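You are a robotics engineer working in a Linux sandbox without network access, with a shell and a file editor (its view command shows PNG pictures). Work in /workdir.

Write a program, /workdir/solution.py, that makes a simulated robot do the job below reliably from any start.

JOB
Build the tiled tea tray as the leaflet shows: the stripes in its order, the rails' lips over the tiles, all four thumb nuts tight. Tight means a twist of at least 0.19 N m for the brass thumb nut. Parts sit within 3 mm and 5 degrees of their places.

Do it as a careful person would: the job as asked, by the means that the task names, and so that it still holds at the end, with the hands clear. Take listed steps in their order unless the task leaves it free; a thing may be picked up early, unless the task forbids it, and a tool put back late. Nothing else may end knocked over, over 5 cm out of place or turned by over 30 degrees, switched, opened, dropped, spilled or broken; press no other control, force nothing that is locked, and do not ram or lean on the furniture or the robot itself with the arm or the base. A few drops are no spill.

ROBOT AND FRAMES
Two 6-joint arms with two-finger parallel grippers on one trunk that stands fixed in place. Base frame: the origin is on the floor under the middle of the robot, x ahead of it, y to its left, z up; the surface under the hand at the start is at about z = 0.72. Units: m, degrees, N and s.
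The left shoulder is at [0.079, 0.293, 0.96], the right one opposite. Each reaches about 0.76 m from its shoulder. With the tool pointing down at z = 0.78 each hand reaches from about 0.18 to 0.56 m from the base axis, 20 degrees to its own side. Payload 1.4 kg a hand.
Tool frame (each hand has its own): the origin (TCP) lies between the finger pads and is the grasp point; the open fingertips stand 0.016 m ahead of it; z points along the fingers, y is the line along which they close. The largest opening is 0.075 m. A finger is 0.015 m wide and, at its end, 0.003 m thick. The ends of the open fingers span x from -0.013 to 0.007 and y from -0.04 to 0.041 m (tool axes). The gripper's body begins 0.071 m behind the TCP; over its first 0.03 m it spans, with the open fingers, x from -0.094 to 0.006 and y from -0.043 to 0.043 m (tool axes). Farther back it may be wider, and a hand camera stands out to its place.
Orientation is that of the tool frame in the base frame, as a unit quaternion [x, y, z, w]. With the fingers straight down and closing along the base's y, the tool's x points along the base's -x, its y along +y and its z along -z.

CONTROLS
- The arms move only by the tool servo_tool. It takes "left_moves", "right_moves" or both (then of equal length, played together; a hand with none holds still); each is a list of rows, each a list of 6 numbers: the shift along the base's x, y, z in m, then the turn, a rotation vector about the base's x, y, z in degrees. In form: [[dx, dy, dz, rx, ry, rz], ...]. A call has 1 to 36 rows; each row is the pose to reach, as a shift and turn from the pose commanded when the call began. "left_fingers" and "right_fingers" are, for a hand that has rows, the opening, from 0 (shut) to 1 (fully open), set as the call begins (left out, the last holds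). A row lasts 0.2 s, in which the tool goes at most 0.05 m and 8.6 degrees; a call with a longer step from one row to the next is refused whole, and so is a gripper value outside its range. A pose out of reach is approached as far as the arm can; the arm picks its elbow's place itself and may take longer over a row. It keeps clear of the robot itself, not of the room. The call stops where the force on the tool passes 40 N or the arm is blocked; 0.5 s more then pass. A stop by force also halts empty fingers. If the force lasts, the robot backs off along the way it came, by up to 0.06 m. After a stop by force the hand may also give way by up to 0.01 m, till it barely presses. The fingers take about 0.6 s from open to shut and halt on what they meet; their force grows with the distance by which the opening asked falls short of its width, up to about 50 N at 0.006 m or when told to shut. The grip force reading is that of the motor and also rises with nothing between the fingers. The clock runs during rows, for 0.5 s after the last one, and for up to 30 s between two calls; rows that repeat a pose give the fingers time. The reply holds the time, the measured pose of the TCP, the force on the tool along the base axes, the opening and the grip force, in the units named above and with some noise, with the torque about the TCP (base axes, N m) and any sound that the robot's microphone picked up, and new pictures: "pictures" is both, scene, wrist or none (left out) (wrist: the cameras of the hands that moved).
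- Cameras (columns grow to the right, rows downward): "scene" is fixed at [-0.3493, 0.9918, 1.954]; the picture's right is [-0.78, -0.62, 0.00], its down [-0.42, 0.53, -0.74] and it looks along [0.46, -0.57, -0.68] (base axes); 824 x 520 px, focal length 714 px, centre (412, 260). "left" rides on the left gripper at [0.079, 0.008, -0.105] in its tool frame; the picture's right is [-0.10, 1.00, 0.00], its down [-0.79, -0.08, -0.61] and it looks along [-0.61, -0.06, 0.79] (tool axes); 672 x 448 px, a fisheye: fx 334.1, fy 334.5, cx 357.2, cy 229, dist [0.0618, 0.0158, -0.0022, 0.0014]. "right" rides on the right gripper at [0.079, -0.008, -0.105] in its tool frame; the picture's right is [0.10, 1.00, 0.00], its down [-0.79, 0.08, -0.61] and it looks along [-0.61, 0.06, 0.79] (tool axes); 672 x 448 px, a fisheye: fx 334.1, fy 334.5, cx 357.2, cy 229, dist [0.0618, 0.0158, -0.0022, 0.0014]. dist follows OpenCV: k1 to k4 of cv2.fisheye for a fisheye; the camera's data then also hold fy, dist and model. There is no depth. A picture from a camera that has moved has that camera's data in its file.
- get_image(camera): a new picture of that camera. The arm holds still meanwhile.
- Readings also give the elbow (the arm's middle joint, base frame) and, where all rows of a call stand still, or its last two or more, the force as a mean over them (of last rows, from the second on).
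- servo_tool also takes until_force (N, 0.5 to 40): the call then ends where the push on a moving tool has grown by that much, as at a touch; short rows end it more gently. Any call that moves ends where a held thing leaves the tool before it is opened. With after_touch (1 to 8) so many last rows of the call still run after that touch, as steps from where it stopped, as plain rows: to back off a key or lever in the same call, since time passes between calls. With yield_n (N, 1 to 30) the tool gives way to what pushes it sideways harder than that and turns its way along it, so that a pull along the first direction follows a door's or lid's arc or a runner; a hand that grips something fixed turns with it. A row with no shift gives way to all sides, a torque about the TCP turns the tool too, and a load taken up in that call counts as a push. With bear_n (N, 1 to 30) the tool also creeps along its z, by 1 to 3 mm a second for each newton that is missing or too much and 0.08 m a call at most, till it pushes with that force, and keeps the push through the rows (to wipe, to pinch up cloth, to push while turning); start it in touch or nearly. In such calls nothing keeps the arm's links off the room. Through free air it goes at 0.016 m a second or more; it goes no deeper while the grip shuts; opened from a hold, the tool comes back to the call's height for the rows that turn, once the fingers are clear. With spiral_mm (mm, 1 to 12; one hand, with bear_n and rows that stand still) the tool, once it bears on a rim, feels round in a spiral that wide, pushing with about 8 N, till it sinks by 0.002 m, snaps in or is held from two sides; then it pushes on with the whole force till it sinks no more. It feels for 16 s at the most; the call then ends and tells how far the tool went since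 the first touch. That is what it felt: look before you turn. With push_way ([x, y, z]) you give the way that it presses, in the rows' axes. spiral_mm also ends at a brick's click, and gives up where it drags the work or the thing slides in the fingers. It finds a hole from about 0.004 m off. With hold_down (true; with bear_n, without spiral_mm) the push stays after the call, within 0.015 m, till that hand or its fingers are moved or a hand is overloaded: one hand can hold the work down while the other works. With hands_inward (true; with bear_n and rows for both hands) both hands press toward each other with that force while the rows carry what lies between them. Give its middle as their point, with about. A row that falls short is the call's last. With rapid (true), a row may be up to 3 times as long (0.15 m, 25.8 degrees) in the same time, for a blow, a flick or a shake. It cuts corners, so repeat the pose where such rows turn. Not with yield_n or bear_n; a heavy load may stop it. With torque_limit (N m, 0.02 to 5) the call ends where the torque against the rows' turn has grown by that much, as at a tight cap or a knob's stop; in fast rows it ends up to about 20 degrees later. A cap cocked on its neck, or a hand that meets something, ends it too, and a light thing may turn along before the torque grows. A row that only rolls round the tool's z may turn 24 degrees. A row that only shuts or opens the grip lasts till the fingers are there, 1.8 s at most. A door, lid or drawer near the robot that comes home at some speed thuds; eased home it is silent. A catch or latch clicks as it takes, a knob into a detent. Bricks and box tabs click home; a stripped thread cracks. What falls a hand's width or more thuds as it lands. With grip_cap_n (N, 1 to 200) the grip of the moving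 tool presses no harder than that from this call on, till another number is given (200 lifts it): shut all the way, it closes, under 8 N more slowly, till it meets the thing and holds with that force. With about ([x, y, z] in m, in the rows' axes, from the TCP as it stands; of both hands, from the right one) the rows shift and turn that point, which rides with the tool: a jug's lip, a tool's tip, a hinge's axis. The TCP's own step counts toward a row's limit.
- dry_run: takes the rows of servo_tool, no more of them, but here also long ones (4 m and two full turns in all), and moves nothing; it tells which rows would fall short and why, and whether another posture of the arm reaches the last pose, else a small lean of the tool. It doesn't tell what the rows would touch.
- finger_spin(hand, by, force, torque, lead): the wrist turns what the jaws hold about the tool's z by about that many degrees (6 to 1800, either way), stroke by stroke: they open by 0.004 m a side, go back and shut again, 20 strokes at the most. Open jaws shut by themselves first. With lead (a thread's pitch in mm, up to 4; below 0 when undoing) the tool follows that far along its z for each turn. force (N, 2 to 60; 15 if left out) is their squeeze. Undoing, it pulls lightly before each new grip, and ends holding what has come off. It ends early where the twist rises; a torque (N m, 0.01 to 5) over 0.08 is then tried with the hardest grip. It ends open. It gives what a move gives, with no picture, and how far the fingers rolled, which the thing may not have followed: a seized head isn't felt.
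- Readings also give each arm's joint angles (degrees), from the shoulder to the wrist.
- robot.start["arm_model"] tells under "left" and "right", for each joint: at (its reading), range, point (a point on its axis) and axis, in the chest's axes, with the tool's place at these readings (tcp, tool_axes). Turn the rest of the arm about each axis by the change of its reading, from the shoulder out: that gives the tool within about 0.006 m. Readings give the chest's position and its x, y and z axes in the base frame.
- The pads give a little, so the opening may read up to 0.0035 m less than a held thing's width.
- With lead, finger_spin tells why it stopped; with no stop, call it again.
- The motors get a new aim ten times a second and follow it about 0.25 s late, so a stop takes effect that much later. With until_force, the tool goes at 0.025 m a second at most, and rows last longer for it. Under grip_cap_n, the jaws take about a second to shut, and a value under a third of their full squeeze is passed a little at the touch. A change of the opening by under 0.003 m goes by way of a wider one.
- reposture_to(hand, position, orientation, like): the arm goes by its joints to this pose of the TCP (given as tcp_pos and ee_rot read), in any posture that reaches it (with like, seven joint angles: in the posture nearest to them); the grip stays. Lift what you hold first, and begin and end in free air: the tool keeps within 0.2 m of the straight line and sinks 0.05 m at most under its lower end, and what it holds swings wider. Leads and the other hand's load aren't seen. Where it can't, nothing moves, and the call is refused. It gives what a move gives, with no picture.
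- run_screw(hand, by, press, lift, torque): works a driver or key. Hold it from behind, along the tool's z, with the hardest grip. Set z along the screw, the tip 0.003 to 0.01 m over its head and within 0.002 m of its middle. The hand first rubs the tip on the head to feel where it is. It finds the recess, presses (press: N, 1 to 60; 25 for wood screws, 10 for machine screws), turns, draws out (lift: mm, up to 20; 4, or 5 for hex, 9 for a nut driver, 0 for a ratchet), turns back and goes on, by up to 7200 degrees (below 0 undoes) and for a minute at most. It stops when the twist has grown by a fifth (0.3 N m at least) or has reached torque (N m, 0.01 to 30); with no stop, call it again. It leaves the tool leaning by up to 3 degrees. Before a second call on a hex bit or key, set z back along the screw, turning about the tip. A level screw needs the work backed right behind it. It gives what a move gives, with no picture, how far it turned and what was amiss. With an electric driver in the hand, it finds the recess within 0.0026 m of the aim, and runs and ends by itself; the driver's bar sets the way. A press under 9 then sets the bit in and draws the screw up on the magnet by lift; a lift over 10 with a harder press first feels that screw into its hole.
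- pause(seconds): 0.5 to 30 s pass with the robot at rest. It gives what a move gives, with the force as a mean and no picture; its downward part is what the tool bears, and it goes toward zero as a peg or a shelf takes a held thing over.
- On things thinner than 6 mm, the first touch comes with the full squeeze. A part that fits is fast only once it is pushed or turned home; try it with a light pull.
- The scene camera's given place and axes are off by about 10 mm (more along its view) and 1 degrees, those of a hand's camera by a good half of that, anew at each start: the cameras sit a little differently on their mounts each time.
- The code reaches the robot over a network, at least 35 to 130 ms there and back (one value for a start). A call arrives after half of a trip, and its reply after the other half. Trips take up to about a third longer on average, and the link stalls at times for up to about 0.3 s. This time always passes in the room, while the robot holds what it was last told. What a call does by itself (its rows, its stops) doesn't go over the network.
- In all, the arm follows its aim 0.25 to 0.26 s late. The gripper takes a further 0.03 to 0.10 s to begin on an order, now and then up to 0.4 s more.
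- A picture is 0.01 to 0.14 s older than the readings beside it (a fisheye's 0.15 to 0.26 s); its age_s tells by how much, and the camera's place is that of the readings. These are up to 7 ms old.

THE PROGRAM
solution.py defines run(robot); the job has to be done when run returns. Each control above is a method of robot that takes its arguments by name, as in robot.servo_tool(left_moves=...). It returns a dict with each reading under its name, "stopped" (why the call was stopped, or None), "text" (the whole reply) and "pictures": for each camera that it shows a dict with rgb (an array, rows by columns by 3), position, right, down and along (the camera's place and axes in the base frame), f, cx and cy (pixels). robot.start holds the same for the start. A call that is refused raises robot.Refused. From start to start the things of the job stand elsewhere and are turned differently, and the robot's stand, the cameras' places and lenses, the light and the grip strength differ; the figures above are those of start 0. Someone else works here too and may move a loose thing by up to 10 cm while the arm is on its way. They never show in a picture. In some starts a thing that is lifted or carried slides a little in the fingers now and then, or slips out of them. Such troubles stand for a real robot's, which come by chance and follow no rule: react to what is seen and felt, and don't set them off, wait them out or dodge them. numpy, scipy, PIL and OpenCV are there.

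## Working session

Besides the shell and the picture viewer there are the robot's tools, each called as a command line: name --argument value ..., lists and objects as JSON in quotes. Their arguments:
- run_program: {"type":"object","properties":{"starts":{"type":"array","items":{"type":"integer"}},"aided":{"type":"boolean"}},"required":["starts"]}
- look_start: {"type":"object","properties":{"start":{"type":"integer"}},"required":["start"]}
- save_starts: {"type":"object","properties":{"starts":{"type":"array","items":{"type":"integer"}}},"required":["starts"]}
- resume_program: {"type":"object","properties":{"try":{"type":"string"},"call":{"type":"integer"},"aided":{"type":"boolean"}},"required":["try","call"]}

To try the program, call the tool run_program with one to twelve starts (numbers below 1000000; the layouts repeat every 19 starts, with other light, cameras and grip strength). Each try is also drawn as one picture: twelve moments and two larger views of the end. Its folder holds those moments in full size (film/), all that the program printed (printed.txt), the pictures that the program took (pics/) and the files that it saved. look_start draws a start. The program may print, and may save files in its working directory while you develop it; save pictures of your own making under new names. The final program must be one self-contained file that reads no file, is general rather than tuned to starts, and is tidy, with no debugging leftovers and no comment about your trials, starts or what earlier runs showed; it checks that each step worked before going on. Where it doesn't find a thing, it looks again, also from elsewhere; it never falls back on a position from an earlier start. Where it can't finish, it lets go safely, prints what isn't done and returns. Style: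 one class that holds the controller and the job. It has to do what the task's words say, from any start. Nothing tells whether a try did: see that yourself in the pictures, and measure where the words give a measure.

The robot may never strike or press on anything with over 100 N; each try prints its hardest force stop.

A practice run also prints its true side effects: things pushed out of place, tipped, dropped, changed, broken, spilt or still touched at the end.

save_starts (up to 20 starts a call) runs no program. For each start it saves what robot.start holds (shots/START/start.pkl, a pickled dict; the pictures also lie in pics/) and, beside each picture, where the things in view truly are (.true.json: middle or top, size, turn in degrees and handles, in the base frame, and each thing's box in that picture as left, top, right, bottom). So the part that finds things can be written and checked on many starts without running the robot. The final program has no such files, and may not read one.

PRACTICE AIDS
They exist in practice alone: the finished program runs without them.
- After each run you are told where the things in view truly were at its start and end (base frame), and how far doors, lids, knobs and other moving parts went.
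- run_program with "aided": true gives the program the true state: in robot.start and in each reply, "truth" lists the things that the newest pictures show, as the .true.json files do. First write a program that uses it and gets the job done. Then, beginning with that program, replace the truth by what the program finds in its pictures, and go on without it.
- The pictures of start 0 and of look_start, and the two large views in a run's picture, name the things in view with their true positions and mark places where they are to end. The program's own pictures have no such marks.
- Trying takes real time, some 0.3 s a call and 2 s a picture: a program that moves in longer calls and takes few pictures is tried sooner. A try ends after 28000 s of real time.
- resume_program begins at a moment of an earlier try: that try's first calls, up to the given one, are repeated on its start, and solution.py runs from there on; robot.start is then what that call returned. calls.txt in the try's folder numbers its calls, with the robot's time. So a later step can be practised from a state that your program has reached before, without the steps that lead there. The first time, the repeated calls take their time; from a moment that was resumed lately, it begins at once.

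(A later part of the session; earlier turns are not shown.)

```bash
cd /workdir && cat src/d_arm.py src/e_search.py
```

```text
# ---------------------------------------------------------------- the arms
# Joints: azimuth, shoulder, elbow, wrist pitch, wrist lean and roll.  All of this takes stacks.

DOWN = np.diag([-1.0, 1.0, -1.0, 1.0])
SHOULDER_OUT, UPPER_ARM, FOREARM, ELBOW_STRAIGHT = 0.020, 0.264, 0.2522, 13.75 * DEG
WRIST, HAND, TCP_ASIDE = 0.0739, 0.1665, 0.0442
JOINT_LOW = np.array([-120, -20, 27, -60, -60, -113]) * DEG
JOINT_HIGH = np.array([120, 105, 155, 82, 60, 113]) * DEG
# Spread of an arm's errors: joint offsets, wrist sag, pose of its foot and of its tool, arm sag.
ARM_ERRORS = np.r_[np.full(6, 3.5 * DEG), 0.5 * DEG, 0.3 * DEG, np.full(3, 0.01), np.full(3, 0.6 * DEG),
                   np.full(3, 0.002), np.full(3, 0.4 * DEG), np.full(2, 0.6 * DEG)]


def about(axis, angle):
    angle = np.asarray(angle, float)
    pose = np.tile(np.eye(4), angle.shape + (1, 1))
    i, j = (axis + 1) % 3, (axis + 2) % 3
    pose[..., i, i] = pose[..., j, j] = np.cos(angle)
    pose[..., j, i], pose[..., i, j] = np.sin(angle), -np.sin(angle)
    return pose


def tool_pose(position, yaw=0.0, tilt=0.0, lean=0.0):
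    """Fingers down; tilt points them away from the camera, lean to one side."""
    return rigid(position) @ about(2, yaw) @ about(0, lean) @ about(1, -tilt) @ DOWN


def forward(joints):
    """The tool's pose in the frame of the arm's foot."""
    azimuth, shoulder, elbow, pitch, lean, roll = np.moveaxis(joints, -1, 0)
    return (about(2, azimuth) @ rigid((SHOULDER_OUT, 0, 0)) @ about(1, shoulder) @ rigid((0, 0, UPPER_ARM))
            @ about(1, elbow - ELBOW_STRAIGHT) @ rigid((0, 0, FOREARM)) @ about(1, pitch + ELBOW_STRAIGHT - np.pi)
            @ rigid((0, 0, -WRIST)) @ about(0, lean) @ about(2, roll) @ rigid((-TCP_ASIDE, 0, -HAND)) @ DOWN)


def backward(pose):
    """The joints for a tool pose.  Out of reach, the elbow goes on past straight."""
    wrist = pose[..., :3, 3] - TCP_ASIDE * pose[..., :3, 0] - HAND * pose[..., :3, 2]
    azimuth = np.arctan2(wrist[..., 1], wrist[..., 0])
    turn = about(2, -azimuth) @ pose @ DOWN
    slant = np.arctan2(turn[..., 0, 2], turn[..., 2, 2])
    out = norm(wrist[..., :2]) + WRIST * np.sin(slant) - SHOULDER_OUT
    up = wrist[..., 2] + WRIST * np.cos(slant)
    cosine = (out ** 2 + up ** 2 - UPPER_ARM ** 2 - FOREARM ** 2) / (2 * UPPER_ARM * FOREARM)
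    bend = np.arccos(np.clip(cosine, -1, 1)) - 3 * np.maximum(cosine - 1, 0)
    shoulder = np.arctan2(out, up) - np.arctan2(FOREARM * np.sin(bend), UPPER_ARM + FOREARM * np.cos(bend))
    elbow = bend + ELBOW_STRAIGHT
    return np.stack([azimuth, shoulder, elbow, slant + np.pi - shoulder - elbow,
                     -np.arcsin(np.clip(turn[..., 1, 2], -1, 1)), np.arctan2(turn[..., 1, 0], turn[..., 1, 1])], -1)


def joint_offsets(errors, joints):
    offsets = np.zeros_like(joints) + errors[:6]
    upper, fore = np.sin(joints[..., 1]), np.sin(joints[..., 1:3].sum(-1) - ELBOW_STRAIGHT)
    hand = np.sin(joints[..., 1:4].sum(-1))
    offsets[..., 1] += errors[20] * (upper + 0.6 * fore + 0.15 * hand - 1)
    offsets[..., 2] += errors[21] * (fore + 0.25 * hand - 1)
    offsets[..., 3] += errors[6] * hand
    offsets[..., 4] -= errors[7] * np.sin(joints[..., 4])
    return offsets


def true_tool(foot, errors, read):
    """Where the tool truly is when it reads like that."""
    joints = backward(inverse(foot) @ read)
    return (foot @ rigid(errors[8:11], errors[11:14]) @ forward(joints + joint_offsets(errors, joints))
            @ rigid(errors[14:17], errors[17:20]))


def joints_for(foot, errors, tool):
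    """The joints, as read and as they truly are, that put the tool there."""
    joints = backward(inverse(foot @ rigid(errors[8:11], errors[11:14])) @ tool
                      @ inverse(rigid(errors[14:17], errors[17:20])))
    return joints - joint_offsets(errors, joints), joints


def joint_room(joints):
    """The least distance of any joint from its limit; negative beyond it."""
    return np.minimum(joints - JOINT_LOW, JOINT_HIGH - joints).min(-1)


def path_between(start, goal, pace):
    """Poses for the rows of a move, in the foot's frame.  The wrist swings round the foot, so that
    the way stays within reach, and a level load stays level."""
    def numbers(pose):
        wrist = pose[:3, 3] - TCP_ASIDE * pose[:3, 0] - HAND * pose[:3, 2]
        azimuth = np.arctan2(wrist[1], wrist[0])
        turn = about(2, -azimuth) @ pose @ DOWN
        return np.array([azimuth, norm(wrist[:2]), pose[2, 3], np.arctan2(-turn[0, 1], turn[1, 1]),
                         np.arctan2(turn[2, 0], turn[2, 2]), np.arcsin(turn[2, 1])])

    def pose_at(share):
        azimuth, radius, height, yaw, tilt, lean = first + share * (last - first)
        pose = tool_pose((0, 0, 0), azimuth + yaw, tilt, lean)
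        pose[:3, 3] = radius * about(2, azimuth)[:3, 0] + TCP_ASIDE * pose[:3, 0] + HAND * pose[:3, 2]
        pose[2, 3] = height
        return forward(np.clip(backward(pose), JOINT_LOW - (0, 0, 8 * DEG, 0, 0, 4 * DEG), JOINT_HIGH + 4 * DEG))

    first, last = numbers(start), numbers(goal)
    rough = [pose_at(share) for share in np.linspace(0, 1, 7)]
    steps = [difference(b, a) for a, b in zip(rough, rough[1:])]
    count = int(np.ceil(6 * max(max(norm(s[:3]) / 0.044, norm(s[3:]) / (7.5 * DEG), 1e-6) for s in steps) / pace))
    return [pose_at((index + 1) / count) for index in range(count)]


# ---------------------------------------------------------------- finding things on the table

PLAN_STEP, CLUTTER_HEIGHT = 0.002, 0.085


def plan_view(views, origin, half, z=TABLE + 0.014, step=PLAN_STEP):
    """The log colours of a level square round the origin's pose, blended from the views."""
    grid = apply(flat_pose(*origin[:2, 3], z, yaw_of(origin)), ground_grid(-np.array(half), half, 0.0, step))
    total, weights = np.zeros(grid.shape, np.float32), np.zeros(grid.shape[:2], np.float32)
    for view in views:
        pixels, sight = project(view, grid), view.pose[:3, 3] - grid
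        weight = sample(view.clear, pixels, True) * (sight[..., 2] / (sight * sight).sum(-1)) ** 4
        total += weight[..., None] * log_colour(balanced(view, sample(view.image, pixels)))
        weights += weight
    return Record(colour=total / np.maximum(weights, 1e-9)[..., None], seen=weights > 0, grid=grid)


def turned(plan, image, angle):
    """The image turned so that the direction at that angle runs along its rows; also a function
    from a place in it to the point on the table."""
    rows, columns = image.shape[:2]
    c, s = np.cos(angle), np.sin(angle)
    size = np.array([abs(c) * rows + abs(s) * columns, abs(s) * rows + abs(c) * columns]).astype(int)
    matrix = np.array([[s, c], [c, -s]])
    matrix = np.c_[matrix, np.array([columns, rows]) / 2 - matrix @ size / 2]
    image = cv2.warpAffine(image, matrix, tuple(size.tolist()), flags=cv2.INTER_LINEAR | cv2.WARP_INVERSE_MAP)
    corner = plan.grid[0, 0]
    axes = np.array([plan.grid[0, 1] - corner, plan.grid[1, 0] - corner])
    return image, lambda row, column: corner + np.stack([column, row, np.ones_like(row)], -1) @ matrix.T @ axes


def peaks_of(score, floor, count):
    rows, columns = np.nonzero((score > floor) & (score >= cv2.dilate(score, np.ones((7, 7)))))
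    order = np.argsort(-score[rows, columns])[:count]
    return rows[order], columns[order]


def find_board(views, origin, half):
    """The board's rough pose, its front toward the robot, or None."""
    step = 0.006
    plan = plan_view(views, origin, half, TABLE + FRAME_TOP, step)
    walnut = np.minimum(1.5 * walnut_in(plan.colour), 1) * plan.seen
    wood = likeness(plan.colour, (0, 0, 0), (0.6, 0.06, 0.12)) * plan.seen
    best, pose = 0.4, None
    for angle in np.arange(0, np.pi, 4 * DEG):
        image, place = turned(plan, np.dstack([walnut, 0.3 * wood - walnut]).astype(np.float32), angle)
        inner, outer = cv2.blur(image, (55, 31)), cv2.blur(image[..., 1], (63, 39))
        score = inner[..., 0] + (outer * 63 * 39 - inner[..., 1] * 55 * 31) / (63 * 39 - 55 * 31)
        if score.max() > best:
            best, middle = score.max(), place(*np.unravel_index(score.argmax(), score.shape))
            pose = flat_pose(*middle[:2], TABLE, angle + yaw_of(origin))
    if pose is not None and pose[:2, 1] @ pose[:2, 3] < 0:
        pose = pose @ about(2, np.pi)
    return pose


def block(kind, pose, boxes):
    return Record(kind=kind, pose=pose, boxes=np.array(boxes))


def find_mats(plan):
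    """The green mats, as things with a pose and a box."""
    green = (likeness(plan.colour, COLOURS['mat'], (0.6, 0.07, 0.12)) > 0.3).astype(np.uint8) * plan.seen
    green = cv2.morphologyEx(green, cv2.MORPH_OPEN, np.ones((2, 2)))
    count, labels = cv2.connectedComponents(cv2.dilate(green, np.ones((19, 19))))
    mats = []
    for label in range(1, count):
        points = plan.grid[(labels == label) & (green > 0)][:, :2]
        if len(points) * PLAN_STEP ** 2 > 0.01:
            middle, size, angle = cv2.minAreaRect(points.astype(np.float32))
            mats.append(block('mat', flat_pose(*middle, TABLE, angle * DEG),
                              [box(size[0] / 2 - MM, size[1] / 2 - MM, 0, MAT_HEIGHT)]))
    return mats


def find_clutter(plan, board, things):
    """Whatever else stands beside or behind the kit, as rows of boxes."""
    bare = likeness(cv2.blur(plan.colour, (3, 3)), (-0.1, 0, -0.03), (0.9, 0.05, 0.055)) > 0.25
    local = apply(inverse(board.pose), plan.grid)
    other = ~bare & plan.seen & (local[..., 1] > -0.07)
    other &= (ground_height(plan.grid.reshape(-1, 3), things, 0.006) == TABLE).reshape(other.shape)
    other = (cv2.blur(other.astype(np.float32), (7, 7)) > 0.5).astype(np.uint8)
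    other = cv2.morphologyEx(other, cv2.MORPH_OPEN, np.ones((19, 19)), borderValue=0)
    count, labels = cv2.connectedComponents(other)
    clutter = []
    for label in range(1, count):
        u, v = local[labels == label][:, :2].T
        bands = np.floor((v - v.min()) / 0.01)
        if len(u) * PLAN_STEP ** 2 > 0.004:
            clutter.append(block('clutter', board.pose, [
                [(u[bands == k].min(), v[bands == k].min(), 0), (u[bands == k].max(), v[bands == k].max(), CLUTTER_HEIGHT)]
                for k in np.unique(bands)]))
    return clutter


def find_strips(plan, shapes):
    """Guesses at where strips of each (length, width) lie, as rows of score, x, y, yaw and colour.
    A strip needs a step of colour along both sides and at both ends."""
    scale = np.float32([1, 4, 2.5])
    image = plan.colour * scale
    heading = np.arctan2(*(plan.grid[1, 0] - plan.grid[0, 0])[1::-1])
    guesses = {shape: [np.zeros((0, 7))] for shape in shapes}
    for angle in np.arange(0, np.pi, 3 * DEG) if shapes else ():
        colour, place = turned(plan, image, angle)
        streaks, bands = cv2.blur(colour, (31, 1))[:, ::2], cv2.blur(colour, (2, 5))[:, ::2]
        sides = ((np.roll(streaks, 1, 0) - np.roll(streaks, -1, 0)) ** 2) @ np.ones(3, np.float32)
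        ends = ((np.roll(bands, 1, 1) - np.roll(bands, -1, 1)) ** 2) @ np.ones(3, np.float32)
        sides, ends = (np.log(0.05 + g / (g + 0.008)) for g in (sides, cv2.dilate(ends, np.ones((1, 2)))))
        for length, width in shapes:
            end, piece = round(length / 4 / PLAN_STEP), round((length / 2 - 0.035) / 2 / PLAN_STEP)
            low, high = int(width / 2 / PLAN_STEP), round(width / PLAN_STEP) - int(width / 2 / PLAN_STEP)
            loose = (sides + cv2.dilate(sides, np.ones((3, 1)))) / 2
            pair = np.roll(loose, low, 0) + np.roll(loose, -high, 0)
            score = pair + sum(np.roll(term, way * shift, 1)
                               for term, shift in ((pair, piece), (ends, end)) for way in (-1, 1))
            rows, columns = peaks_of(score, -6.5, 60)
            spots = np.clip(columns[:, None] + np.linspace(-piece, piece, 5).astype(int), 0, score.shape[1] - 1)
            inside = np.median(streaks[rows[:, None], spots], 1) / scale
            guesses[length, width].append(np.c_[score[rows, columns], place(rows, 2 * columns)[:, :2],
                                                np.full(len(rows), heading + angle), inside])
    return {shape: np.vstack(rows) for shape, rows in guesses.items()}


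def find_discs(plan):
    """Places, best first, where a brass patch of a nut's size lies."""
    brass = likeness(plan.colour, COLOURS['brass'], (0.9, 0.3, 0.45)) * np.clip(-plan.colour[..., 2] / 0.4, 0, 1)
    brass = (brass * plan.seen).astype(np.float32)
    score = cv2.GaussianBlur(brass, (0, 0), 3) - cv2.GaussianBlur(brass, (0, 0), 9)
    return plan.grid[peaks_of(score, 0.12, 30)][:, :2]


def ground_height(points, things, margin=0.0):
    """The height of what lies under each point; the things count as wider by the margin."""
    heights = np.full(len(points), TABLE)
    if not len(points):
        return heights
    middle = points[:, :2].mean(0)
    radius = norm(points[:, :2] - middle).max() + 2 * margin
    for thing in things:
        if norm(thing.pose[:2, 3] - middle) > radius + norm(np.abs(thing.boxes).max((0, 1))):
            continue
        local = apply(inverse(thing.pose), points)
        for low, high in thing.boxes:
            over = ((local[:, :2] > low[:2] - margin) & (local[:, :2] < high[:2] + margin)).all(1)
            if over.any():
                local[:, 2] = high[2]
                heights = np.where(over, np.maximum(heights, apply(thing.pose, local)[:, 2]), heights)
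    return heights


def resting_pose(part, x, y, yaw, things, margin=0.0):
    """How the part lies there: on the two places that carry it, on both sides of its middle."""
    pose = flat_pose(x, y, TABLE, yaw)
    if part.kind == 'nut':
        return flat_pose(x, y, ground_height(pose[None, :3, 3], things, margin)[0], yaw)
    along = np.linspace(-0.49, 0.49, 40) * part.size[0]
    spots = np.vstack([np.c_[along, np.full(40, side * part.size[1]), 0 * along] for side in (-0.3, 0.3)])
    heights = ground_height(apply(pose, spots), things, margin).reshape(2, 40).max(0)
    slopes = (heights[20:] - heights[:20, None]) / (along[20:] - along[:20, None])
    middles = heights[20:] - slopes * along[20:]
    pair = np.unravel_index(middles.argmax(), middles.shape)
    return flat_pose(x, y, middles[pair], yaw) @ about(1, -np.arctan(slopes[pair]))


def settle_part(part, things):
    """Takes the scatter out of a part's height and tilt, if it lies level on the things."""
    rest = resting_pose(part, *part.pose[:2, 3], yaw_of(part.pose), things, -0.002)
    step = difference(rest, part.pose)
    if rest[2, 2] > 0.9999 and abs(step[2]) < 0.003 and norm(step[3:]) < max(3 * DEG, 0.003 / part.size[0]):
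        part.pose = rest


def part_freedom(part):
    """How a part may differ from its pose; one that lies level stays so."""
    if part.kind == 'nut' and part.place is not None:
        return freedom_of(0.3, 0.3, 1.5, 0, 0, 0)
    play, tilted = part.play, part.pose[2, 2] < 1 - 1e-9
    turn = 0 if part.kind == 'nut' else 0.06 * play / part.size[0]
    return freedom_of(play, play, 0.5 * tilted, 0.6 * tilted, 0.3 * tilted, turn, axes=part.pose)


def top_colours(views, part, others):
    """Log colours of the part's top, one row for each spot and view."""
    spots = ground_grid(-0.4 * part.size, 0.41 * part.size, part.size[2], 0.006)[:, :3].reshape(-1, 3)
    spots, rows = apply(part.pose, spots), [np.zeros((0, 3))]
    for view in views:
        pixels = project(view, spots)
        shown = (sample(view.clear, pixels, True) > 0) & ~hidden(spots, view.pose[:3, 3], [part, *others])
        rows.append(log_colour(balanced(view, sample(view.image, pixels)))[shown])
    return np.vstack(rows)


def colour_name(colours, names):
    """The name that fits the colours best.  Glare only adds blue, so the yellower spots count."""
    if not len(colours):
        return None
    typical = np.r_[np.median(colours[:, :2], 0), np.percentile(colours[:, 2], 25)]
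    return max(names, key=lambda name: likeness(typical, COLOURS[name], (0.6, 0.09, 0.14)))


def clearness(views, part, others):
    """From 0 to 1: how clearly the part shows in the views where it is thought to lie."""
    groups = support(views, part, others)
    if 0 not in groups or groups[0][1] < 8:
        return 0.0
    if part.kind == 'nut':
        return groups[0][0]
    ends = [share for group, (share, count) in groups.items() if group > 0 and count >= 3]
    return float(np.sqrt(groups[0][0] * np.mean(ends or [0.3])))


def shift_to_edges(views, part, others, freedom, reach, pivot=None):
    edges = [edge for edge in (measure(view, part, others, reach) for view in views) if edge]
    if edges:
        pivot = part.pose[:3, 3] if pivot is None else pivot
        part.pose = nudged(part.pose, search_step(edges, pivot, freedom, reach), pivot)


def fit_loose(views, part, under, others, spread=4.0, reach=9):
    """Fits a part that lies about where its pose says, on those things.  Returns how clearly it shows."""
    def rest(margin):
        return resting_pose(part, *part.pose[:2, 3], yaw_of(part.pose), under, margin)

    def fit(pose, spread, tilt=0.0):
        part.pose, turn = pose, 0 if part.kind == 'nut' else 0.07 * spread / part.size[0]
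        for share in (1.0, 0.3)[:1 + (tilt > 0)]:
            shift_to_edges(views, part, others, share * freedom_of(
                spread, spread * 0.7, 0.4 + tilt / 3, tilt, tilt, turn, axes=pose), reach)
        if part.kind != 'nut':
            shift_to_edges(views, part, others, freedom_of(2 * spread, 0, 0, 0, 0, 0, axes=part.pose), 2 * reach)
        freedom = freedom_of(2, 2, 0.5 + tilt / 4, 1.5 + tilt / 3, 0.4 + tilt / 3, turn > 0, axes=part.pose)
        polish(views, [part], [movable(part, freedom)], others, (1.5, 1.1))
        return clearness(views, part, others) - 0.06 * (tilt > 0), part.pose

    tries = [fit(part.pose, spread)]
    if part.kind == 'rail' and part.place is None:
        tries.append(fit(part.pose @ flat_pose(0, 0.005, 0, np.pi), spread / 2))
    rests = [rest(margin) for margin in (0.005, -0.005)]
    if not np.allclose(*rests, atol=0.003) or abs(rests[0][2, 3] - part.pose[2, 3]) > 0.001:
        tries += [fit(pose, spread / 2) for pose in rests]
    if part.kind == 'nut' and np.ptp([rest(margin)[2, 3] for margin in (-0.012, 0.014)]) > 0.002:
        tries += [fit(pose, spread / 2, 12.0) for pose in rests]
    merit, part.pose = max(tries, key=lambda attempt: attempt[0])
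    return merit


def best_views(views, point, count=4):
    """The views that show the point best."""
    def merit(view):
        around = point + np.array([(0.04, 0, 0), (-0.04, 0, 0), (0, 0.04, 0), (0, -0.04, 0), (0, 0, 0)])
        sight = view.pose[:3, 3] - point
        return sample(view.clear, project(view, around), True).mean() ** 2 * sight[2] / (sight @ sight)

    return [view for view in sorted(views, key=merit, reverse=True)[:count] if merit(view) > 0]


def overlap(part, other):
    """The share of the part's middle line that lies within the other part."""
    line = np.linspace(-0.45, 0.45, 15)[:, None] * (part.size[0], 0, 0) + (0, 0, part.size[2] / 2)
    local = apply(inverse(other.pose) @ part.pose, line) - (0, 0, other.size[2] / 2)
    return (np.abs(local) < other.size / 2 + (0, 0.002, 0.001)).all(1).mean()


def guess_places(plan, wanted, known):
    """For each wanted (kind, colour), the likeliest places apart from the known parts: (name, x, y, yaw)."""
    sizes = {name: tuple(make_part(*name).size[:2]) for name in sorted(set(wanted), key=KIT.index)}
    strips = find_strips(plan, {size for name, size in sizes.items() if name[0] != 'nut'})
    guesses = []
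    for name, size in sizes.items():
        if name[0] == 'nut':
            places = np.array([(x, y, 0) for x, y in find_discs(plan)]).reshape(-1, 3)
        else:
            spread = (0.6, 0.25, 0.5) if name[0] == 'bar' else (0.6, 0.08, 0.17)
            like = likeness(strips[size][:, 4:], COLOURS[name[1] or 'walnut'], spread)
            order = np.argsort(-strips[size][:, 0] - np.log(like + 1e-9))
            places = strips[size][order[like[order] > 0.1], 1:4]
        loose = [part for part in known if part.kind != 'board' and part.place is None]
        places = places[ground_height(places * (1, 1, 0), loose) == TABLE]
        for rank in range(5 + 2 * wanted.count(name) + 6 * (len(sizes) < 3)):
            if len(places):
                guesses.append((rank, name, *places[0]))
                step = places - places[0]
                places = places[(norm(step[:, :2]) > 0.015) | (np.abs(wrap(step[:, 2], np.pi)) > 12 * DEG)]
    return [guess[1:] for guess in sorted(guesses, key=lambda guess: guess[0])]


def fit_guess(views, name, x, y, yaw, known, mats):
    """The part of that shape that lies about there, with the colour that it shows, or None."""
    part, views = make_part(*name), best_views(views, np.array([x, y, TABLE + 0.01]))
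    part.pose = resting_pose(part, x, y, yaw, mats + known) @ rigid((0, -0.0025 * (part.kind == 'rail'), 0))
    merit = fit_loose(views, part, mats + known, known)
    if merit < 0.4:
        return None
    own = {'tile': [colour for colour in WIDTHS if WIDTHS[colour] == part.size[1]], 'nut': ['brass']}
    own = own.get(part.kind, ['walnut'])
    colour = colour_name(top_colours(views, part, known), own + ['mat', 'walnut', 'beige'])
    if colour not in own:
        return None
    part = make_part(part.kind, colour if part.kind == 'tile' else None, part.pose)
    part.merit = merit
    return part


def find_parts(views, plan, wanted, known, mats):
    """Finds as many as it can of the wanted (kind, colour) pairs, apart from the known parts."""
    found = []
    for name, x, y, yaw in guess_places(plan, wanted, known):
        sure = [part for part in found if part.merit > 0.6]
        guess = make_part(*name)
        guess.pose = resting_pose(guess, x, y, yaw, mats + known)
        if (sum((part.kind, part.colour) == name for part in sure) < wanted.count(name) + (name[0] == 'bar')
                and all(overlap(guess, part) < 0.3 or part.size[0] < guess.size[0] for part in sure)):
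            found += filter(None, [fit_guess(views, name, x, y, yaw, known, mats)])
    chosen, wanted = [], list(wanted)
    for part in sorted(found, key=lambda part: -part.merit - 0.5 * (part.kind == 'rail')):
        if (part.kind, part.colour) in wanted and all(overlap(part, other) < 0.3 for other in chosen + known):
            wanted.remove((part.kind, part.colour))
            chosen.append(part)
    return chosen


def align_views(views, board, parts):
    """Fits the views and the parts to one another.  Returns each view's information matrix."""
    freedom = freedom_of(5, 5, 5, 1, 1, 1)
    free = [movable(view, freedom) for view in views]
    for view in views:
        edges = [edge for edge in (measure(view, part, [], 9) for part in (board, *parts)) if edge]
        if edges:
            pivot = np.vstack([edge.points for edge in edges]).mean(0)
            view.pose = nudged(view.pose, -search_step(edges, pivot, freedom_of(3, 3, 2, 0.4, 0.4, 0.4), 9), pivot)
    free += [movable(part, freedom_of(4, 4, 0.4, 0.5, 0.3, 1.5, axes=part.pose)) for part in parts]
    information, scale = polish(views, [board, *parts], free, widths=(3, 2, 1.3)), np.linalg.inv(freedom)
    return [scale.T @ information[k:k + 6, k:k + 6] @ scale for k in range(0, 6 * len(views), 6)]


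def find_moved(views, board, load):
    """The motion of a board that has been moved with its load, or None."""
    shape, origin, best = tuple(board.size[:2]), board.pose, (0.45, None)
    guesses = find_strips(plan_view(views, origin, (0.3, 0.24), TABLE + FRAME_TOP), [shape])[shape]
    for _, x, y, yaw in guesses[np.argsort(-guesses[:, 0])[:12], :4]:
        motion = flat_pose(x, y, TABLE, yaw_of(origin) + wrap(yaw - yaw_of(origin), np.pi)) @ inverse(origin)
        view = Record(**dict(vars(views[0]), pose=inverse(motion) @ views[0].pose))
        share = register(view, load, load, freedom_of(6, 6, 1, 0.2, 0.2, 2), origin[:3, 3], 14) or 0.0
        if share > best[0]:
            moved = views[0].pose @ inverse(view.pose) @ origin
            best = share, flat_pose(*moved[:2, 3], TABLE, yaw_of(moved)) @ inverse(origin)
    return best[1]


def seated_freedom(part):
    return freedom_of(1.5, 1, 1, 1 if part.kind == 'tile' else 0.3, 0.14 / part.size[0], 0.5, axes=part.pose)


def fit_seated(views, part, others):
    """Fits a part that should lie flat but may ride on something with a side or an end.
    Returns how clearly it shows."""
    start, tries = part.pose, []
    lifts = [(0, 0, 0)] + [(0, way, 0.004) for way in (-1, 1)] + [(1, way, 0.009) for way in (-1, 1) if part.kind == 'tile']
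    for axis, way, lift in lifts:
        low = -way * part.size[axis] / 2 * np.eye(3)[axis]
        turn = np.cross(-unit(low), UP) * np.arcsin(lift / part.size[axis])
        part.pose = start @ nudged(np.eye(4), np.r_[0, 0, 0, turn], low)
        shift_to_edges(views, part, others, seated_freedom(part) * (1.5 if lift else 0.7), 9)
        polish(views, [part], [movable(part, seated_freedom(part))], others, (1.5, 1.1))
        tries.append((clearness(views, part, others) - 0.03 * (lift > 0), part.pose))
        if tries[0][0] > 0.7:
            break
    merit, part.pose = max(tries, key=lambda attempt: attempt[0])
    return merit


def highest_side(part):
    """The middle of that lower edge of the part which lies highest."""
    middles = apply(part.pose, np.array([(1, 0, 0), (-1, 0, 0), (0, 1, 0), (0, -1, 0)]) * part.size / 2)
    return middles[middles[:, 2].argmax()]
```

```bash
cd /workdir && cat src/e_touch.py src/f_controller.py
```

```text
# ---------------------------------------------------------------- grips
# A grip is the tool's pose in the part's frame.

GRIP_DEPTH = {'tile': 0.0042, 'rail': 0.0055, 'bar': 0.006, 'nut': 0.008}
HOVER, PLAY = 0.026, 0.0055


def grip_width(part):
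    return part.size[1] + 0.005 * (part.kind == 'rail')


def symmetries(part):
    """The turns after which the part looks the same."""
    return about(2, np.linspace(0, 2 * np.pi, {'rail': 1, 'nut': 24}.get(part.kind, 2), endpoint=False))


def grips_on(part):
    """Ways to hold a part: their poses and costs, and whether they are square enough to fit it with."""
    reach, best = {'tile': (0.06, -0.02), 'rail': (0.125, -0.105), 'bar': (0.06, -0.025), 'nut': (0, 0)}[part.kind]
    skews = {'tile': (0, -14, 14, -28, 28), 'rail': (0, 180)}.get(part.kind, (0,))
    width, poses, costs, square = grip_width(part), [], [], []
    for tilt, lean, skew in itertools.product((0, 8, 16, 24, 32), (0, -7, 7, -14, 14), skews):
        slope = width * abs(np.sin(lean * DEG))
        if slope < 0.0045:
            pose = tool_pose((0, 0, 0), skew * DEG, tilt * DEG, lean * DEG)
            straight = lean == 0 and skew % 180 == 0
            depth = GRIP_DEPTH[part.kind] if straight else min(part.size[2] - 0.002, 0.008)
            height = part.size[2] - depth + 0.003 * np.sin(tilt * DEG) + slope / 2 + PLAY * abs(np.sin(lean * DEG))
            for offset in np.arange(-reach, reach + MM, 0.01):
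                tip = (offset * np.sign(np.cos(skew * DEG)), (width - part.size[1]) / 2, height)
                pose[:3, 3] = tip - TIP * pose[:3, 2]
                poses.append(pose.copy())
                costs.append(((offset - best) / 0.04) ** 2 + (tilt / 20) ** 2
                             + abs(lean) / 6 + abs(wrap(skew, 180)) / 7)
                square.append(straight and tilt <= 24)
    return Record(poses=np.array(poses), costs=np.array(costs), square=np.array(square))


def hand_points(gap):
    """Points on the hand's lower faces, in the tool's frame: of the fingertips, and of the rest."""
    z = np.r_[TIP:0.003:-0.003, 0.0:-0.066:-0.005]
    thickness, back = np.interp(z, FINGER_Z, FINGER_THICKNESS), np.interp(z, FINGER_Z, FINGER_BACK)
    front = np.full_like(z, FINGER_FRONT)
    fingers = np.vstack([np.c_[x, side * (gap / 2 + y), z] for side in (-1, 1) for x, y in (
        (front, thickness), (back, 0 * z + MM), ((front + back) / 2, thickness * 0.6))])
    body = ground_grid((-0.094, -0.05), (0.01, 0.051), -0.068, 0.0125).reshape(-1, 3)
    camera = ground_grid((0.03, -0.02), (0.111, 0.021), -0.088, 0.02).reshape(-1, 3)
    return fingers[fingers[:, 2] > 0.002], np.vstack([fingers[fingers[:, 2] <= 0.002], body, camera])


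def dip(grip):
    """How a tile in that grip is pitched, its far end down in the pocket, so that the fingertips
    stay above its neighbour."""
    far, tips = -np.sign(grip[0, 0]), apply(grip, hand_points(0.0)[0])
    x, _, z = tips[tips[:, 2].argmin()]
    slope = (TILE_HEIGHT - z + 0.0005) / (TILE_LENGTH / 2 - far * x)
    return nudged(np.eye(4), np.array([0.0005 * far, 0, 0.0012, 0, far * slope, 0]), np.array([far * TILE_LENGTH / 2, 0, 0]))


def hand_clear(tools, gap, things):
    """For a stack of tool poses: whether the hand stays clear of the things and the table."""
    clear = np.ones(len(tools), bool)
    for points, beside, above in zip(hand_points(gap), (0.0012, 0.004), (0.0004, 0.003)):
        if clear.any():
            world = (points @ tools[clear, :3, :3].transpose(0, 2, 1) + tools[clear, None, :3, 3]).reshape(-1, 3)
            low = world[:, 2] < TABLE + CLUTTER_HEIGHT + above
            free = ~low
            free[low] = world[low, 2] > ground_height(world[low], things, beside) + above
            clear[clear] = free.reshape(-1, len(points)).all(1)
    return clear


def footprint(part, margin=0.0):
    """Points all over the underside of a part, in its frame."""
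    half = np.array([part.size[0], grip_width(part)]) / 2 + margin
    xs, ys = (np.linspace(-h, h, int(h / 0.002) + 2) for h in half)
    return np.stack(np.broadcast_arrays(xs[:, None], ys + (grip_width(part) - part.size[1]) / 2, 0.0), -1).reshape(-1, 3)


def level_spot(part, x, y, yaw, things):
    """The pose in which the part would lie level there, with room round it, or None."""
    pose = flat_pose(x, y, 0, yaw)
    spots = footprint(part, 0.009)
    heights = ground_height(apply(pose, spots), things)
    pose[2, 3] = heights.max()
    carried = spots[heights > pose[2, 3] - 0.001, :2]
    needed = np.minimum(part.size[:2] * (0.25, 0.4) + 0.004, 0.06) if part.kind != 'nut' else part.size[:2] / 2
    if (carried.max(0) > needed).all() and (carried.min(0) < -needed).all() and len(carried) > 0.4 * len(spots):
        return pose
    return None


def push_poses(part, point, way, tip_height):
    """Tool poses, with their costs, in which the shut fingers touch the part's side at that point,
    ready to push it that way."""
    options = list(itertools.product(np.arange(0, 360, 15), (0, 12, 24, 34), (0, -15, 15, -30, 30, -45, 45)))
    heading = np.arctan2(way[1], way[0])
    poses = np.array([tool_pose((0, 0, 0), heading + yaw * DEG, tilt * DEG, lean * DEG) for yaw, tilt, lean in options])
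    fingers = np.vstack(hand_points(0.0))
    fingers = fingers[fingers[:, 2] > -0.03] @ poses[:, :3, :3].transpose(0, 2, 1)
    poses[:, 2, 3] = tip_height - fingers[..., 2].min(1)
    below = fingers[..., 2] + poses[:, None, 2, 3] < point[2] + 0.001
    foremost = fingers[np.arange(len(poses)), np.where(below, fingers @ way, -1).argmax(1)]
    middle = (fingers * below[..., None]).sum(1) / below.sum(1)[:, None]
    poses[:, :2, 3] = (point - middle - ((foremost - middle) @ way)[:, None] * way)[:, :2]
    yaw, tilt, lean = np.array(options).T
    return poses, (tilt / 20) ** 2 + (lean / 20) ** 2 + np.abs(np.sin(2 * yaw * DEG)) + 2 * np.maximum(np.cos(yaw * DEG), 0)


def nut_grip(yaw, tilt):
    """A grip on a nut that stands on its stud."""
    pose = tool_pose((0, 0, 0), yaw, tilt)
    pose[:3, 3] = (NUT_HEIGHT - GRIP_DEPTH['nut'] + 0.003 * np.sin(tilt)) * UP - TIP * pose[:3, 2]
    return pose


def longest_run(flags):
    """The slice of the longest stretch of true flags."""
    ends = np.flatnonzero(np.diff(np.r_[0, flags, 0])).reshape(-1, 2)
    return slice(*max(ends, key=np.ptp, default=(0, 0)))


def chances(part, offsets, blur):
    """How likely each of the part's holes goes over its stud, at offsets of (along, across, turn)."""
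    across = offsets[..., 1:2] + offsets[..., 2:] * HOLES[part.kind]
    return 1 / (1 + np.exp(np.minimum((np.hypot(offsets[..., :1], across) - CATCH[part.kind]) / blur, 30)))


def possible_errors(grip):
    """Samples of how a held part may truly lie off from where pictures put it: along, across, turn."""
    random = np.random.default_rng(0)
    errors = random.normal(size=(1500, 3)) * (0.7 * MM, 0.55 * MM, 0.25 * DEG) * random.choice((1, 1, 1, 2), (1500, 1))
    errors[:, 1] -= errors[:, 2] * grip[0, 3]
    errors[0] = 0
    return errors

ATTEMPTS, MOST_STROKES = 5, 45


class TrayBuilder:
    """The controller of both arms, and the job.  A step that goes wrong raises RuntimeError."""

    def __init__(self, robot):
        self.robot, self.arms, self.workers = robot, {}, []
        self.board, self.parts, self.mats, self.clutter, self.lost = None, [], [], [], None
        for side, way in zip(SIDES, (1, -1)):
            picture = robot.start['pictures'][side]
            arm = Record(side=side, way=way, foot=rigid((0.06, 0.3 * way, robot.start['chest position'][2])),
                         errors=np.zeros(len(ARM_ERRORS)), fix=np.eye(4), sure_fix=np.eye(4),
                         wood=wood_colour(picture), held=None, grip=None, parked=False)
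            self.take_readings(arm, robot.start)
            arm.command, arm.mount = arm.read, inverse(arm.read) @ camera_pose(picture)
            self.arms[side] = arm

    # ------------------------------------------------------------ moving

    def take_readings(self, arm, reply):
        arm.read = quaternion_pose(reply[f'{arm.side}_tcp_pos'], reply[f'{arm.side}_ee_rot'])
        arm.gap, arm.force = reply[f'{arm.side}_finger_gap'], np.array(reply[f'{arm.side}_force'])

    def tool(self, arm):
        """Where the tool truly is."""
        return arm.fix @ true_tool(arm.foot, arm.errors, arm.read)

    def reading_for(self, arm, tool):
        return arm.foot @ forward(joints_for(arm.foot, arm.errors, inverse(arm.fix) @ tool)[0])

    def room(self, arm, tools):
        """How far the joints stay from their limits at these tool poses."""
        return np.minimum(*map(joint_room, joints_for(arm.foot, arm.errors, tools)))

    def servo(self, arm, commands, gap=None, picture=False, may_stop=False, **options):
        """Plays commanded poses, in as many calls as they need."""
        if gap is not None:
            options[f'{arm.side}_fingers'] = float(np.clip(gap / 0.075, 0, 1))
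        while commands:
            steps = [difference(pose, arm.command) for pose in commands[:36]]
            count = next((i for i, step in enumerate(steps) if norm(step[3:]) > 172 * DEG), len(steps))
            options[f'{arm.side}_moves'] = [(step / np.repeat([1, DEG], 3)).tolist() for step in steps[:count]]
            if picture and count == len(commands):
                options['pictures'] = 'wrist'
            reply = self.robot.servo_tool(**options)
            self.take_readings(arm, reply)
            arm.command, commands = commands[count - 1], commands[count:]
            if reply['stopped'] or 'out of reach' in reply['text']:
                arm.command = arm.read
            if arm.held:
                arm.held.pose = self.tool(arm) @ arm.grip
            dbg_servo(self, arm, reply)  #dbg
            if reply['stopped']:
                if may_stop:
                    break
                raise RuntimeError(f'the {arm.side} hand was stopped')
        return reply

    def move(self, arm, *goals, pace=1.0, rest=1, **options):
        """Takes the tool through true poses, resting so many rows at the last."""
        commands, to_foot = [arm.command], inverse(arm.foot)
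        for goal in goals:
            if self.room(arm, inverse(arm.fix) @ goal) < -6 * DEG:
                raise RuntimeError(f'a place is out of the {arm.side} hand\'s reach')
            rows = path_between(to_foot @ commands[-1], to_foot @ self.reading_for(arm, goal), pace)
            commands += [arm.foot @ row for row in rows + rows[-1:]]
        arm.parked = arm.parked and not goals
        commands = commands[1:-1] + commands[-1:] * rest
        return self.servo(arm, commands, **options)

    def correct(self, arm, goal, **options):
        """Adds to the command most of what the tool still lacks of the goal, against the joints' friction."""
        step = 0.8 * difference(goal, self.tool(arm))
        step /= max(1, norm(step[:3]) / 0.02, norm(step[3:]) / (4 * DEG))
        return self.servo(arm, [nudged(arm.command, step)] * 2, **options)

    def safe_height(self, arm):
        """The height of the TCP at which the hand and its load pass over everything."""
        tops = [apply(thing.pose, thing.boxes[:, 1])[:, 2].max() for thing in self.things() if thing is not arm.held]
        return max(tops, default=TABLE + 0.1) + TIP + (0.028 if arm.held else 0.02)

    def lifted(self, arm, pose, height):
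        """The pose raised to that height, and drawn in as far as the arm needs for it."""
        pose = raised(pose, max(height - pose[2, 3], 0))
        inward = unit(np.r_[arm.foot[:2, 3] - pose[:2, 3], 0])
        options = np.array([rigid(inward * distance) @ pose for distance in np.arange(0, 0.15, 0.005)])
        return options[np.argmax(self.room(arm, options) > -2 * DEG)]

    def travel(self, arm, goal, **options):
        """Goes up, across and down to the goal, with the other arm out of the way."""
        for other in self.arms.values():
            if other is not arm:
                self.park(other)
        here, height = self.tool(arm), self.safe_height(arm)
        if norm(difference(goal, here)[:2]) > 0.08:
            arm.fix = np.eye(4)
            here = self.tool(arm)
        return self.move(arm, self.lifted(arm, here, height), self.lifted(arm, goal, height), goal, **options)

    def park(self, arm):
        if not arm.parked:
            azimuth, height = arm.way * 42 * DEG, TABLE + 0.23
            place = arm.foot[:3, 3] + 0.27 * about(2, azimuth)[:3, 0]
            here = self.tool(arm)
            self.move(arm, self.lifted(arm, here, self.safe_height(arm)),
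                      tool_pose((*(arm.foot[:2, 3] + (0.27, 0)), height), 0, 10 * DEG),
                      tool_pose((*place[:2], height), azimuth, 10 * DEG))
            arm.parked = True

    def distance(self, arm, pose):
        return norm(pose[:2, 3] - arm.foot[:2, 3])

    def things(self):
        return [self.board, *self.parts] if self.board else []

    # ------------------------------------------------------------ surveying

    def viewpoint(self, arm, target, yaw, tilt, distance):
        """A tool pose from which the camera sees the target, turned by yaw from the arm's heading."""
        outward = unit(np.r_[target[:2] - arm.foot[:2, 3], 0])
        for back in np.r_[np.arange(0, 0.3, 0.01), -np.arange(0, 0.3, 0.01)]:
            pose = tool_pose((0, 0, 0), np.arctan2(outward[1], outward[0]) + yaw, tilt)
            sight = pose[:3, :3] @ (-np.sin(17 * DEG), 0, np.cos(17 * DEG))
            pose[:3, 3] = target - distance * sight - pose[:3, :3] @ arm.mount[:3, 3] - back * outward
            pose[2, 3] = max(pose[2, 3], self.safe_height(arm) + 0.02)
            if self.room(arm, pose) > (3 if arm.errors.any() else 9) * DEG and norm(pose[:2, 3] - arm.foot[:2, 3]) > 0.17:
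                return pose
        return None

    def view_of(self, arm, reply):
        tool = self.tool(arm)
        view = make_view(reply['pictures'][arm.side], tool @ arm.mount, arm.wood)
        mask_hand(view, tool, arm.gap)
        return view

    def sight_board(self):
        """Finds the board roughly: in the first pictures, else in new ones from other places."""
        pictures = self.robot.start['pictures']
        views = [make_view(pictures['scene'], camera_pose(pictures['scene']), wood_colour(pictures['scene']))]
        views += [self.view_of(arm, self.robot.start) for arm in self.arms.values()]
        for side, y in (('right', -0.1), ('left', 0.1), ('right', -0.4), ('left', 0.4), (None, None)):
            pose = find_board(views, flat_pose(0.42, 0, 0, 0), (0.33, 0.75))
            if pose is not None:
                self.board = make_part('board', pose=pose)
                return
            if side:
                arm = self.arms[side]
                goal = self.viewpoint(arm, np.array([0.42, y, TABLE]), 0, 10 * DEG, 0.34)
                views = [self.view_of(arm, self.travel(arm, goal, rest=3, picture=True))]
        raise RuntimeError('the board is not to be seen')

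    def photograph(self, arm, targets, gap):
        """Pictures of (place on the board's plane, yaw, tilt, distance), each with its readings."""
        shots = []
        for place, yaw, tilt, distance in targets:
            goal = self.viewpoint(arm, apply(self.board.pose, (*place, 0)), yaw * DEG, tilt * DEG, distance)
            if goal is not None:
                reply = self.travel(arm, goal, rest=3, gap=gap, picture=True)
                shots.append(Record(arm=arm, read=arm.read, gap=arm.gap, weight=None,
                                    picture=reply['pictures'][arm.side]))
        return shots

    def develop(self, shot):
        arm = shot.arm
        tool = true_tool(arm.foot, arm.errors, shot.read)
        view = make_view(shot.picture, tool @ arm.mount, arm.wood)
        mask_hand(view, tool, shot.gap)
        return view

    def calibrate(self, arm, sightings):
        """Measures where the arm's camera sits and how its readings err, on pictures of the board."""
        shots = self.photograph(arm, [((0, 0), arm.way * yaw, tilt, distance) for yaw, tilt, distance in (
            (0, 10, 0.34), (50, 15, 0.31), (90, 8, 0.28), (20, 32, 0.31), (-10, 3, 0.25), (-45, 12, 0.29),
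            (-85, 25, 0.29))], 0.075)
        arm.wood = np.median([wood_colour(shot.picture) for shot in shots], 0)
        mean = dict(shots[0].picture, rgb=np.mean([shot.picture['rgb'] for shot in shots], 0, np.float32))
        arm.mount, share = fit_mount(make_view(mean, arm.mount, arm.wood), np.mean([shot.gap for shot in shots]))
        dbg('mount', arm.side, share)  #dbg
        for spread in (1.0, 0.3, 1.5):
            self.sight(shots, sightings, spread)
        return sum(shot.weight is not None for shot in shots) >= 4 and share > 0.5

    def sight(self, shots, sightings, spread):
        """Adds those shots to the sightings in which the board can be made out."""
        for shot in shots:
            if shot.weight is None:
                view = self.develop(shot)
                weight, clear = lock_on_board(view, self.board, spread * freedom_of(25, 25, 25, 4, 4, 4))
                dbg('lock', shot.arm.side, clear)  #dbg
                if clear > 0.6:
                    shot.on_board, shot.weight = inverse(self.board.pose) @ view.pose, weight
                    sightings.append(shot)
                    self.fit_errors(sightings)

    def fit_errors(self, sightings):
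        """Fits both arms' errors and the board's place to the cameras' poses as seen on the board."""
        size, origin = len(ARM_ERRORS), self.board.pose
        scatter = np.diag(np.repeat([0.6 * MM, 0.15 * DEG], 3) ** 2)

        def board_at(x):
            return nudged(origin, np.r_[x[-3:-1], 0, 0, 0, x[-1]])

        def misfit(x, shot):
            errors = x[:size] if shot.arm.side == 'left' else x[size:-3]
            return difference(board_at(x) @ shot.on_board, true_tool(shot.arm.foot, errors, shot.read) @ shot.arm.mount)

        x = np.r_[self.arms['left'].errors, self.arms['right'].errors, 0, 0, 0]
        spread = np.r_[ARM_ERRORS, ARM_ERRORS, 0.05, 0.05, 0.2]
        for shot in sightings:
            if len(sightings) < 4 or not hasattr(shot, 'slopes'):
                base = misfit(x, shot)
                shot.slopes = np.array([base - misfit(x + step, shot) for step in 1e-5 * np.eye(len(x))]).T / 1e-5
        for _ in range(3):
            information, pull = np.diag(spread ** -2), -x / spread ** 2
            for shot in sightings:
                weight, off = np.linalg.inv(np.linalg.inv(shot.weight) + scatter), misfit(x, shot)
                weight /= np.sqrt(1 + off @ weight @ off / 25)
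                information += shot.slopes.T @ weight @ shot.slopes
                pull += shot.slopes.T @ weight @ off
            x = x + np.linalg.solve(information, pull)
        self.arms['left'].errors, self.arms['right'].errors, self.board.pose = x[:size], x[size:-3], board_at(x)
        dbg_fit(np.array([misfit(x, shot) for shot in sightings]))  #dbg

    def survey(self):
        """Calibrates the arms on the board, then finds the mats and the kit's parts around it."""
        self.sight_board()
        self.workers = [arm for arm in self.arms.values() if self.distance(arm, self.board.pose) < 0.68]
        sightings, shots = [], []
        for arm in reversed(self.workers):
            if not self.calibrate(arm, sightings) and not self.calibrate(arm, sightings):
                raise RuntimeError(f'the {arm.side} camera does not make out the board')
            for side in (-arm.way,) if len(self.workers) > 1 else (1, -1):
                shots += self.photograph(arm, [((side * u, v), side * yaw, 12, 0.29) for u, v, yaw in (
                    (0.10, 0.22, -25), (0.30, 0.20, 30), (0.40, 0.08, -30), (0.36, -0.06, 20), (0.27, -0.08, -20),
                    (0.22, -0.02, 50))], 0)
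        dbg_save(self, 'shots', sightings, shots)  #dbg
        self.take_stock(sightings, shots)

    def take_stock(self, sightings, shots):
        """Finds the mats and the parts in the survey's pictures.  The first finds serve to align the
        views, doubtful parts are then found anew, and the calibration is refined."""
        board, everything = self.board, sightings + shots
        self.sight(shots, sightings, 0.3)
        views = [self.develop(shot) for shot in everything]
        for shot, view in zip(everything, views):
            if shot.weight is not None:
                view.pose = board.pose @ shot.on_board
        for index in range(3):
            plan = plan_view(views, board.pose @ rigid((0, 0.11, 0)), (0.64, 0.31))
            self.mats = find_mats(plan)
            self.parts = [part for part in self.parts
                          if clearness(best_views(views, part.pose[:3, 3]), part, []) > 0.68]
            self.parts += find_parts(views, plan, self.missing(), self.things(), self.mats)
            if index < 2:
                weights = align_views(views, board, self.parts)
            dbg('stock', len(self.parts), 'missing', self.missing())  #dbg
        self.clutter, to_board = find_clutter(plan, board, self.things() + self.mats), inverse(board.pose)
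        for shot, view, weight in zip(everything, views, weights):
            shot.on_board, shot.weight = to_board @ view.pose, weight
        self.fit_errors(everything)
        for thing in self.parts + self.mats + self.clutter:
            thing.pose = board.pose @ to_board @ thing.pose
        for part in self.parts:
            settle_part(part, self.others(part))
        return views, plan  #dbg

    def missing(self):
        names = list(KIT)
        for part in self.parts:
            names.remove((part.kind, part.colour))
        return names
```

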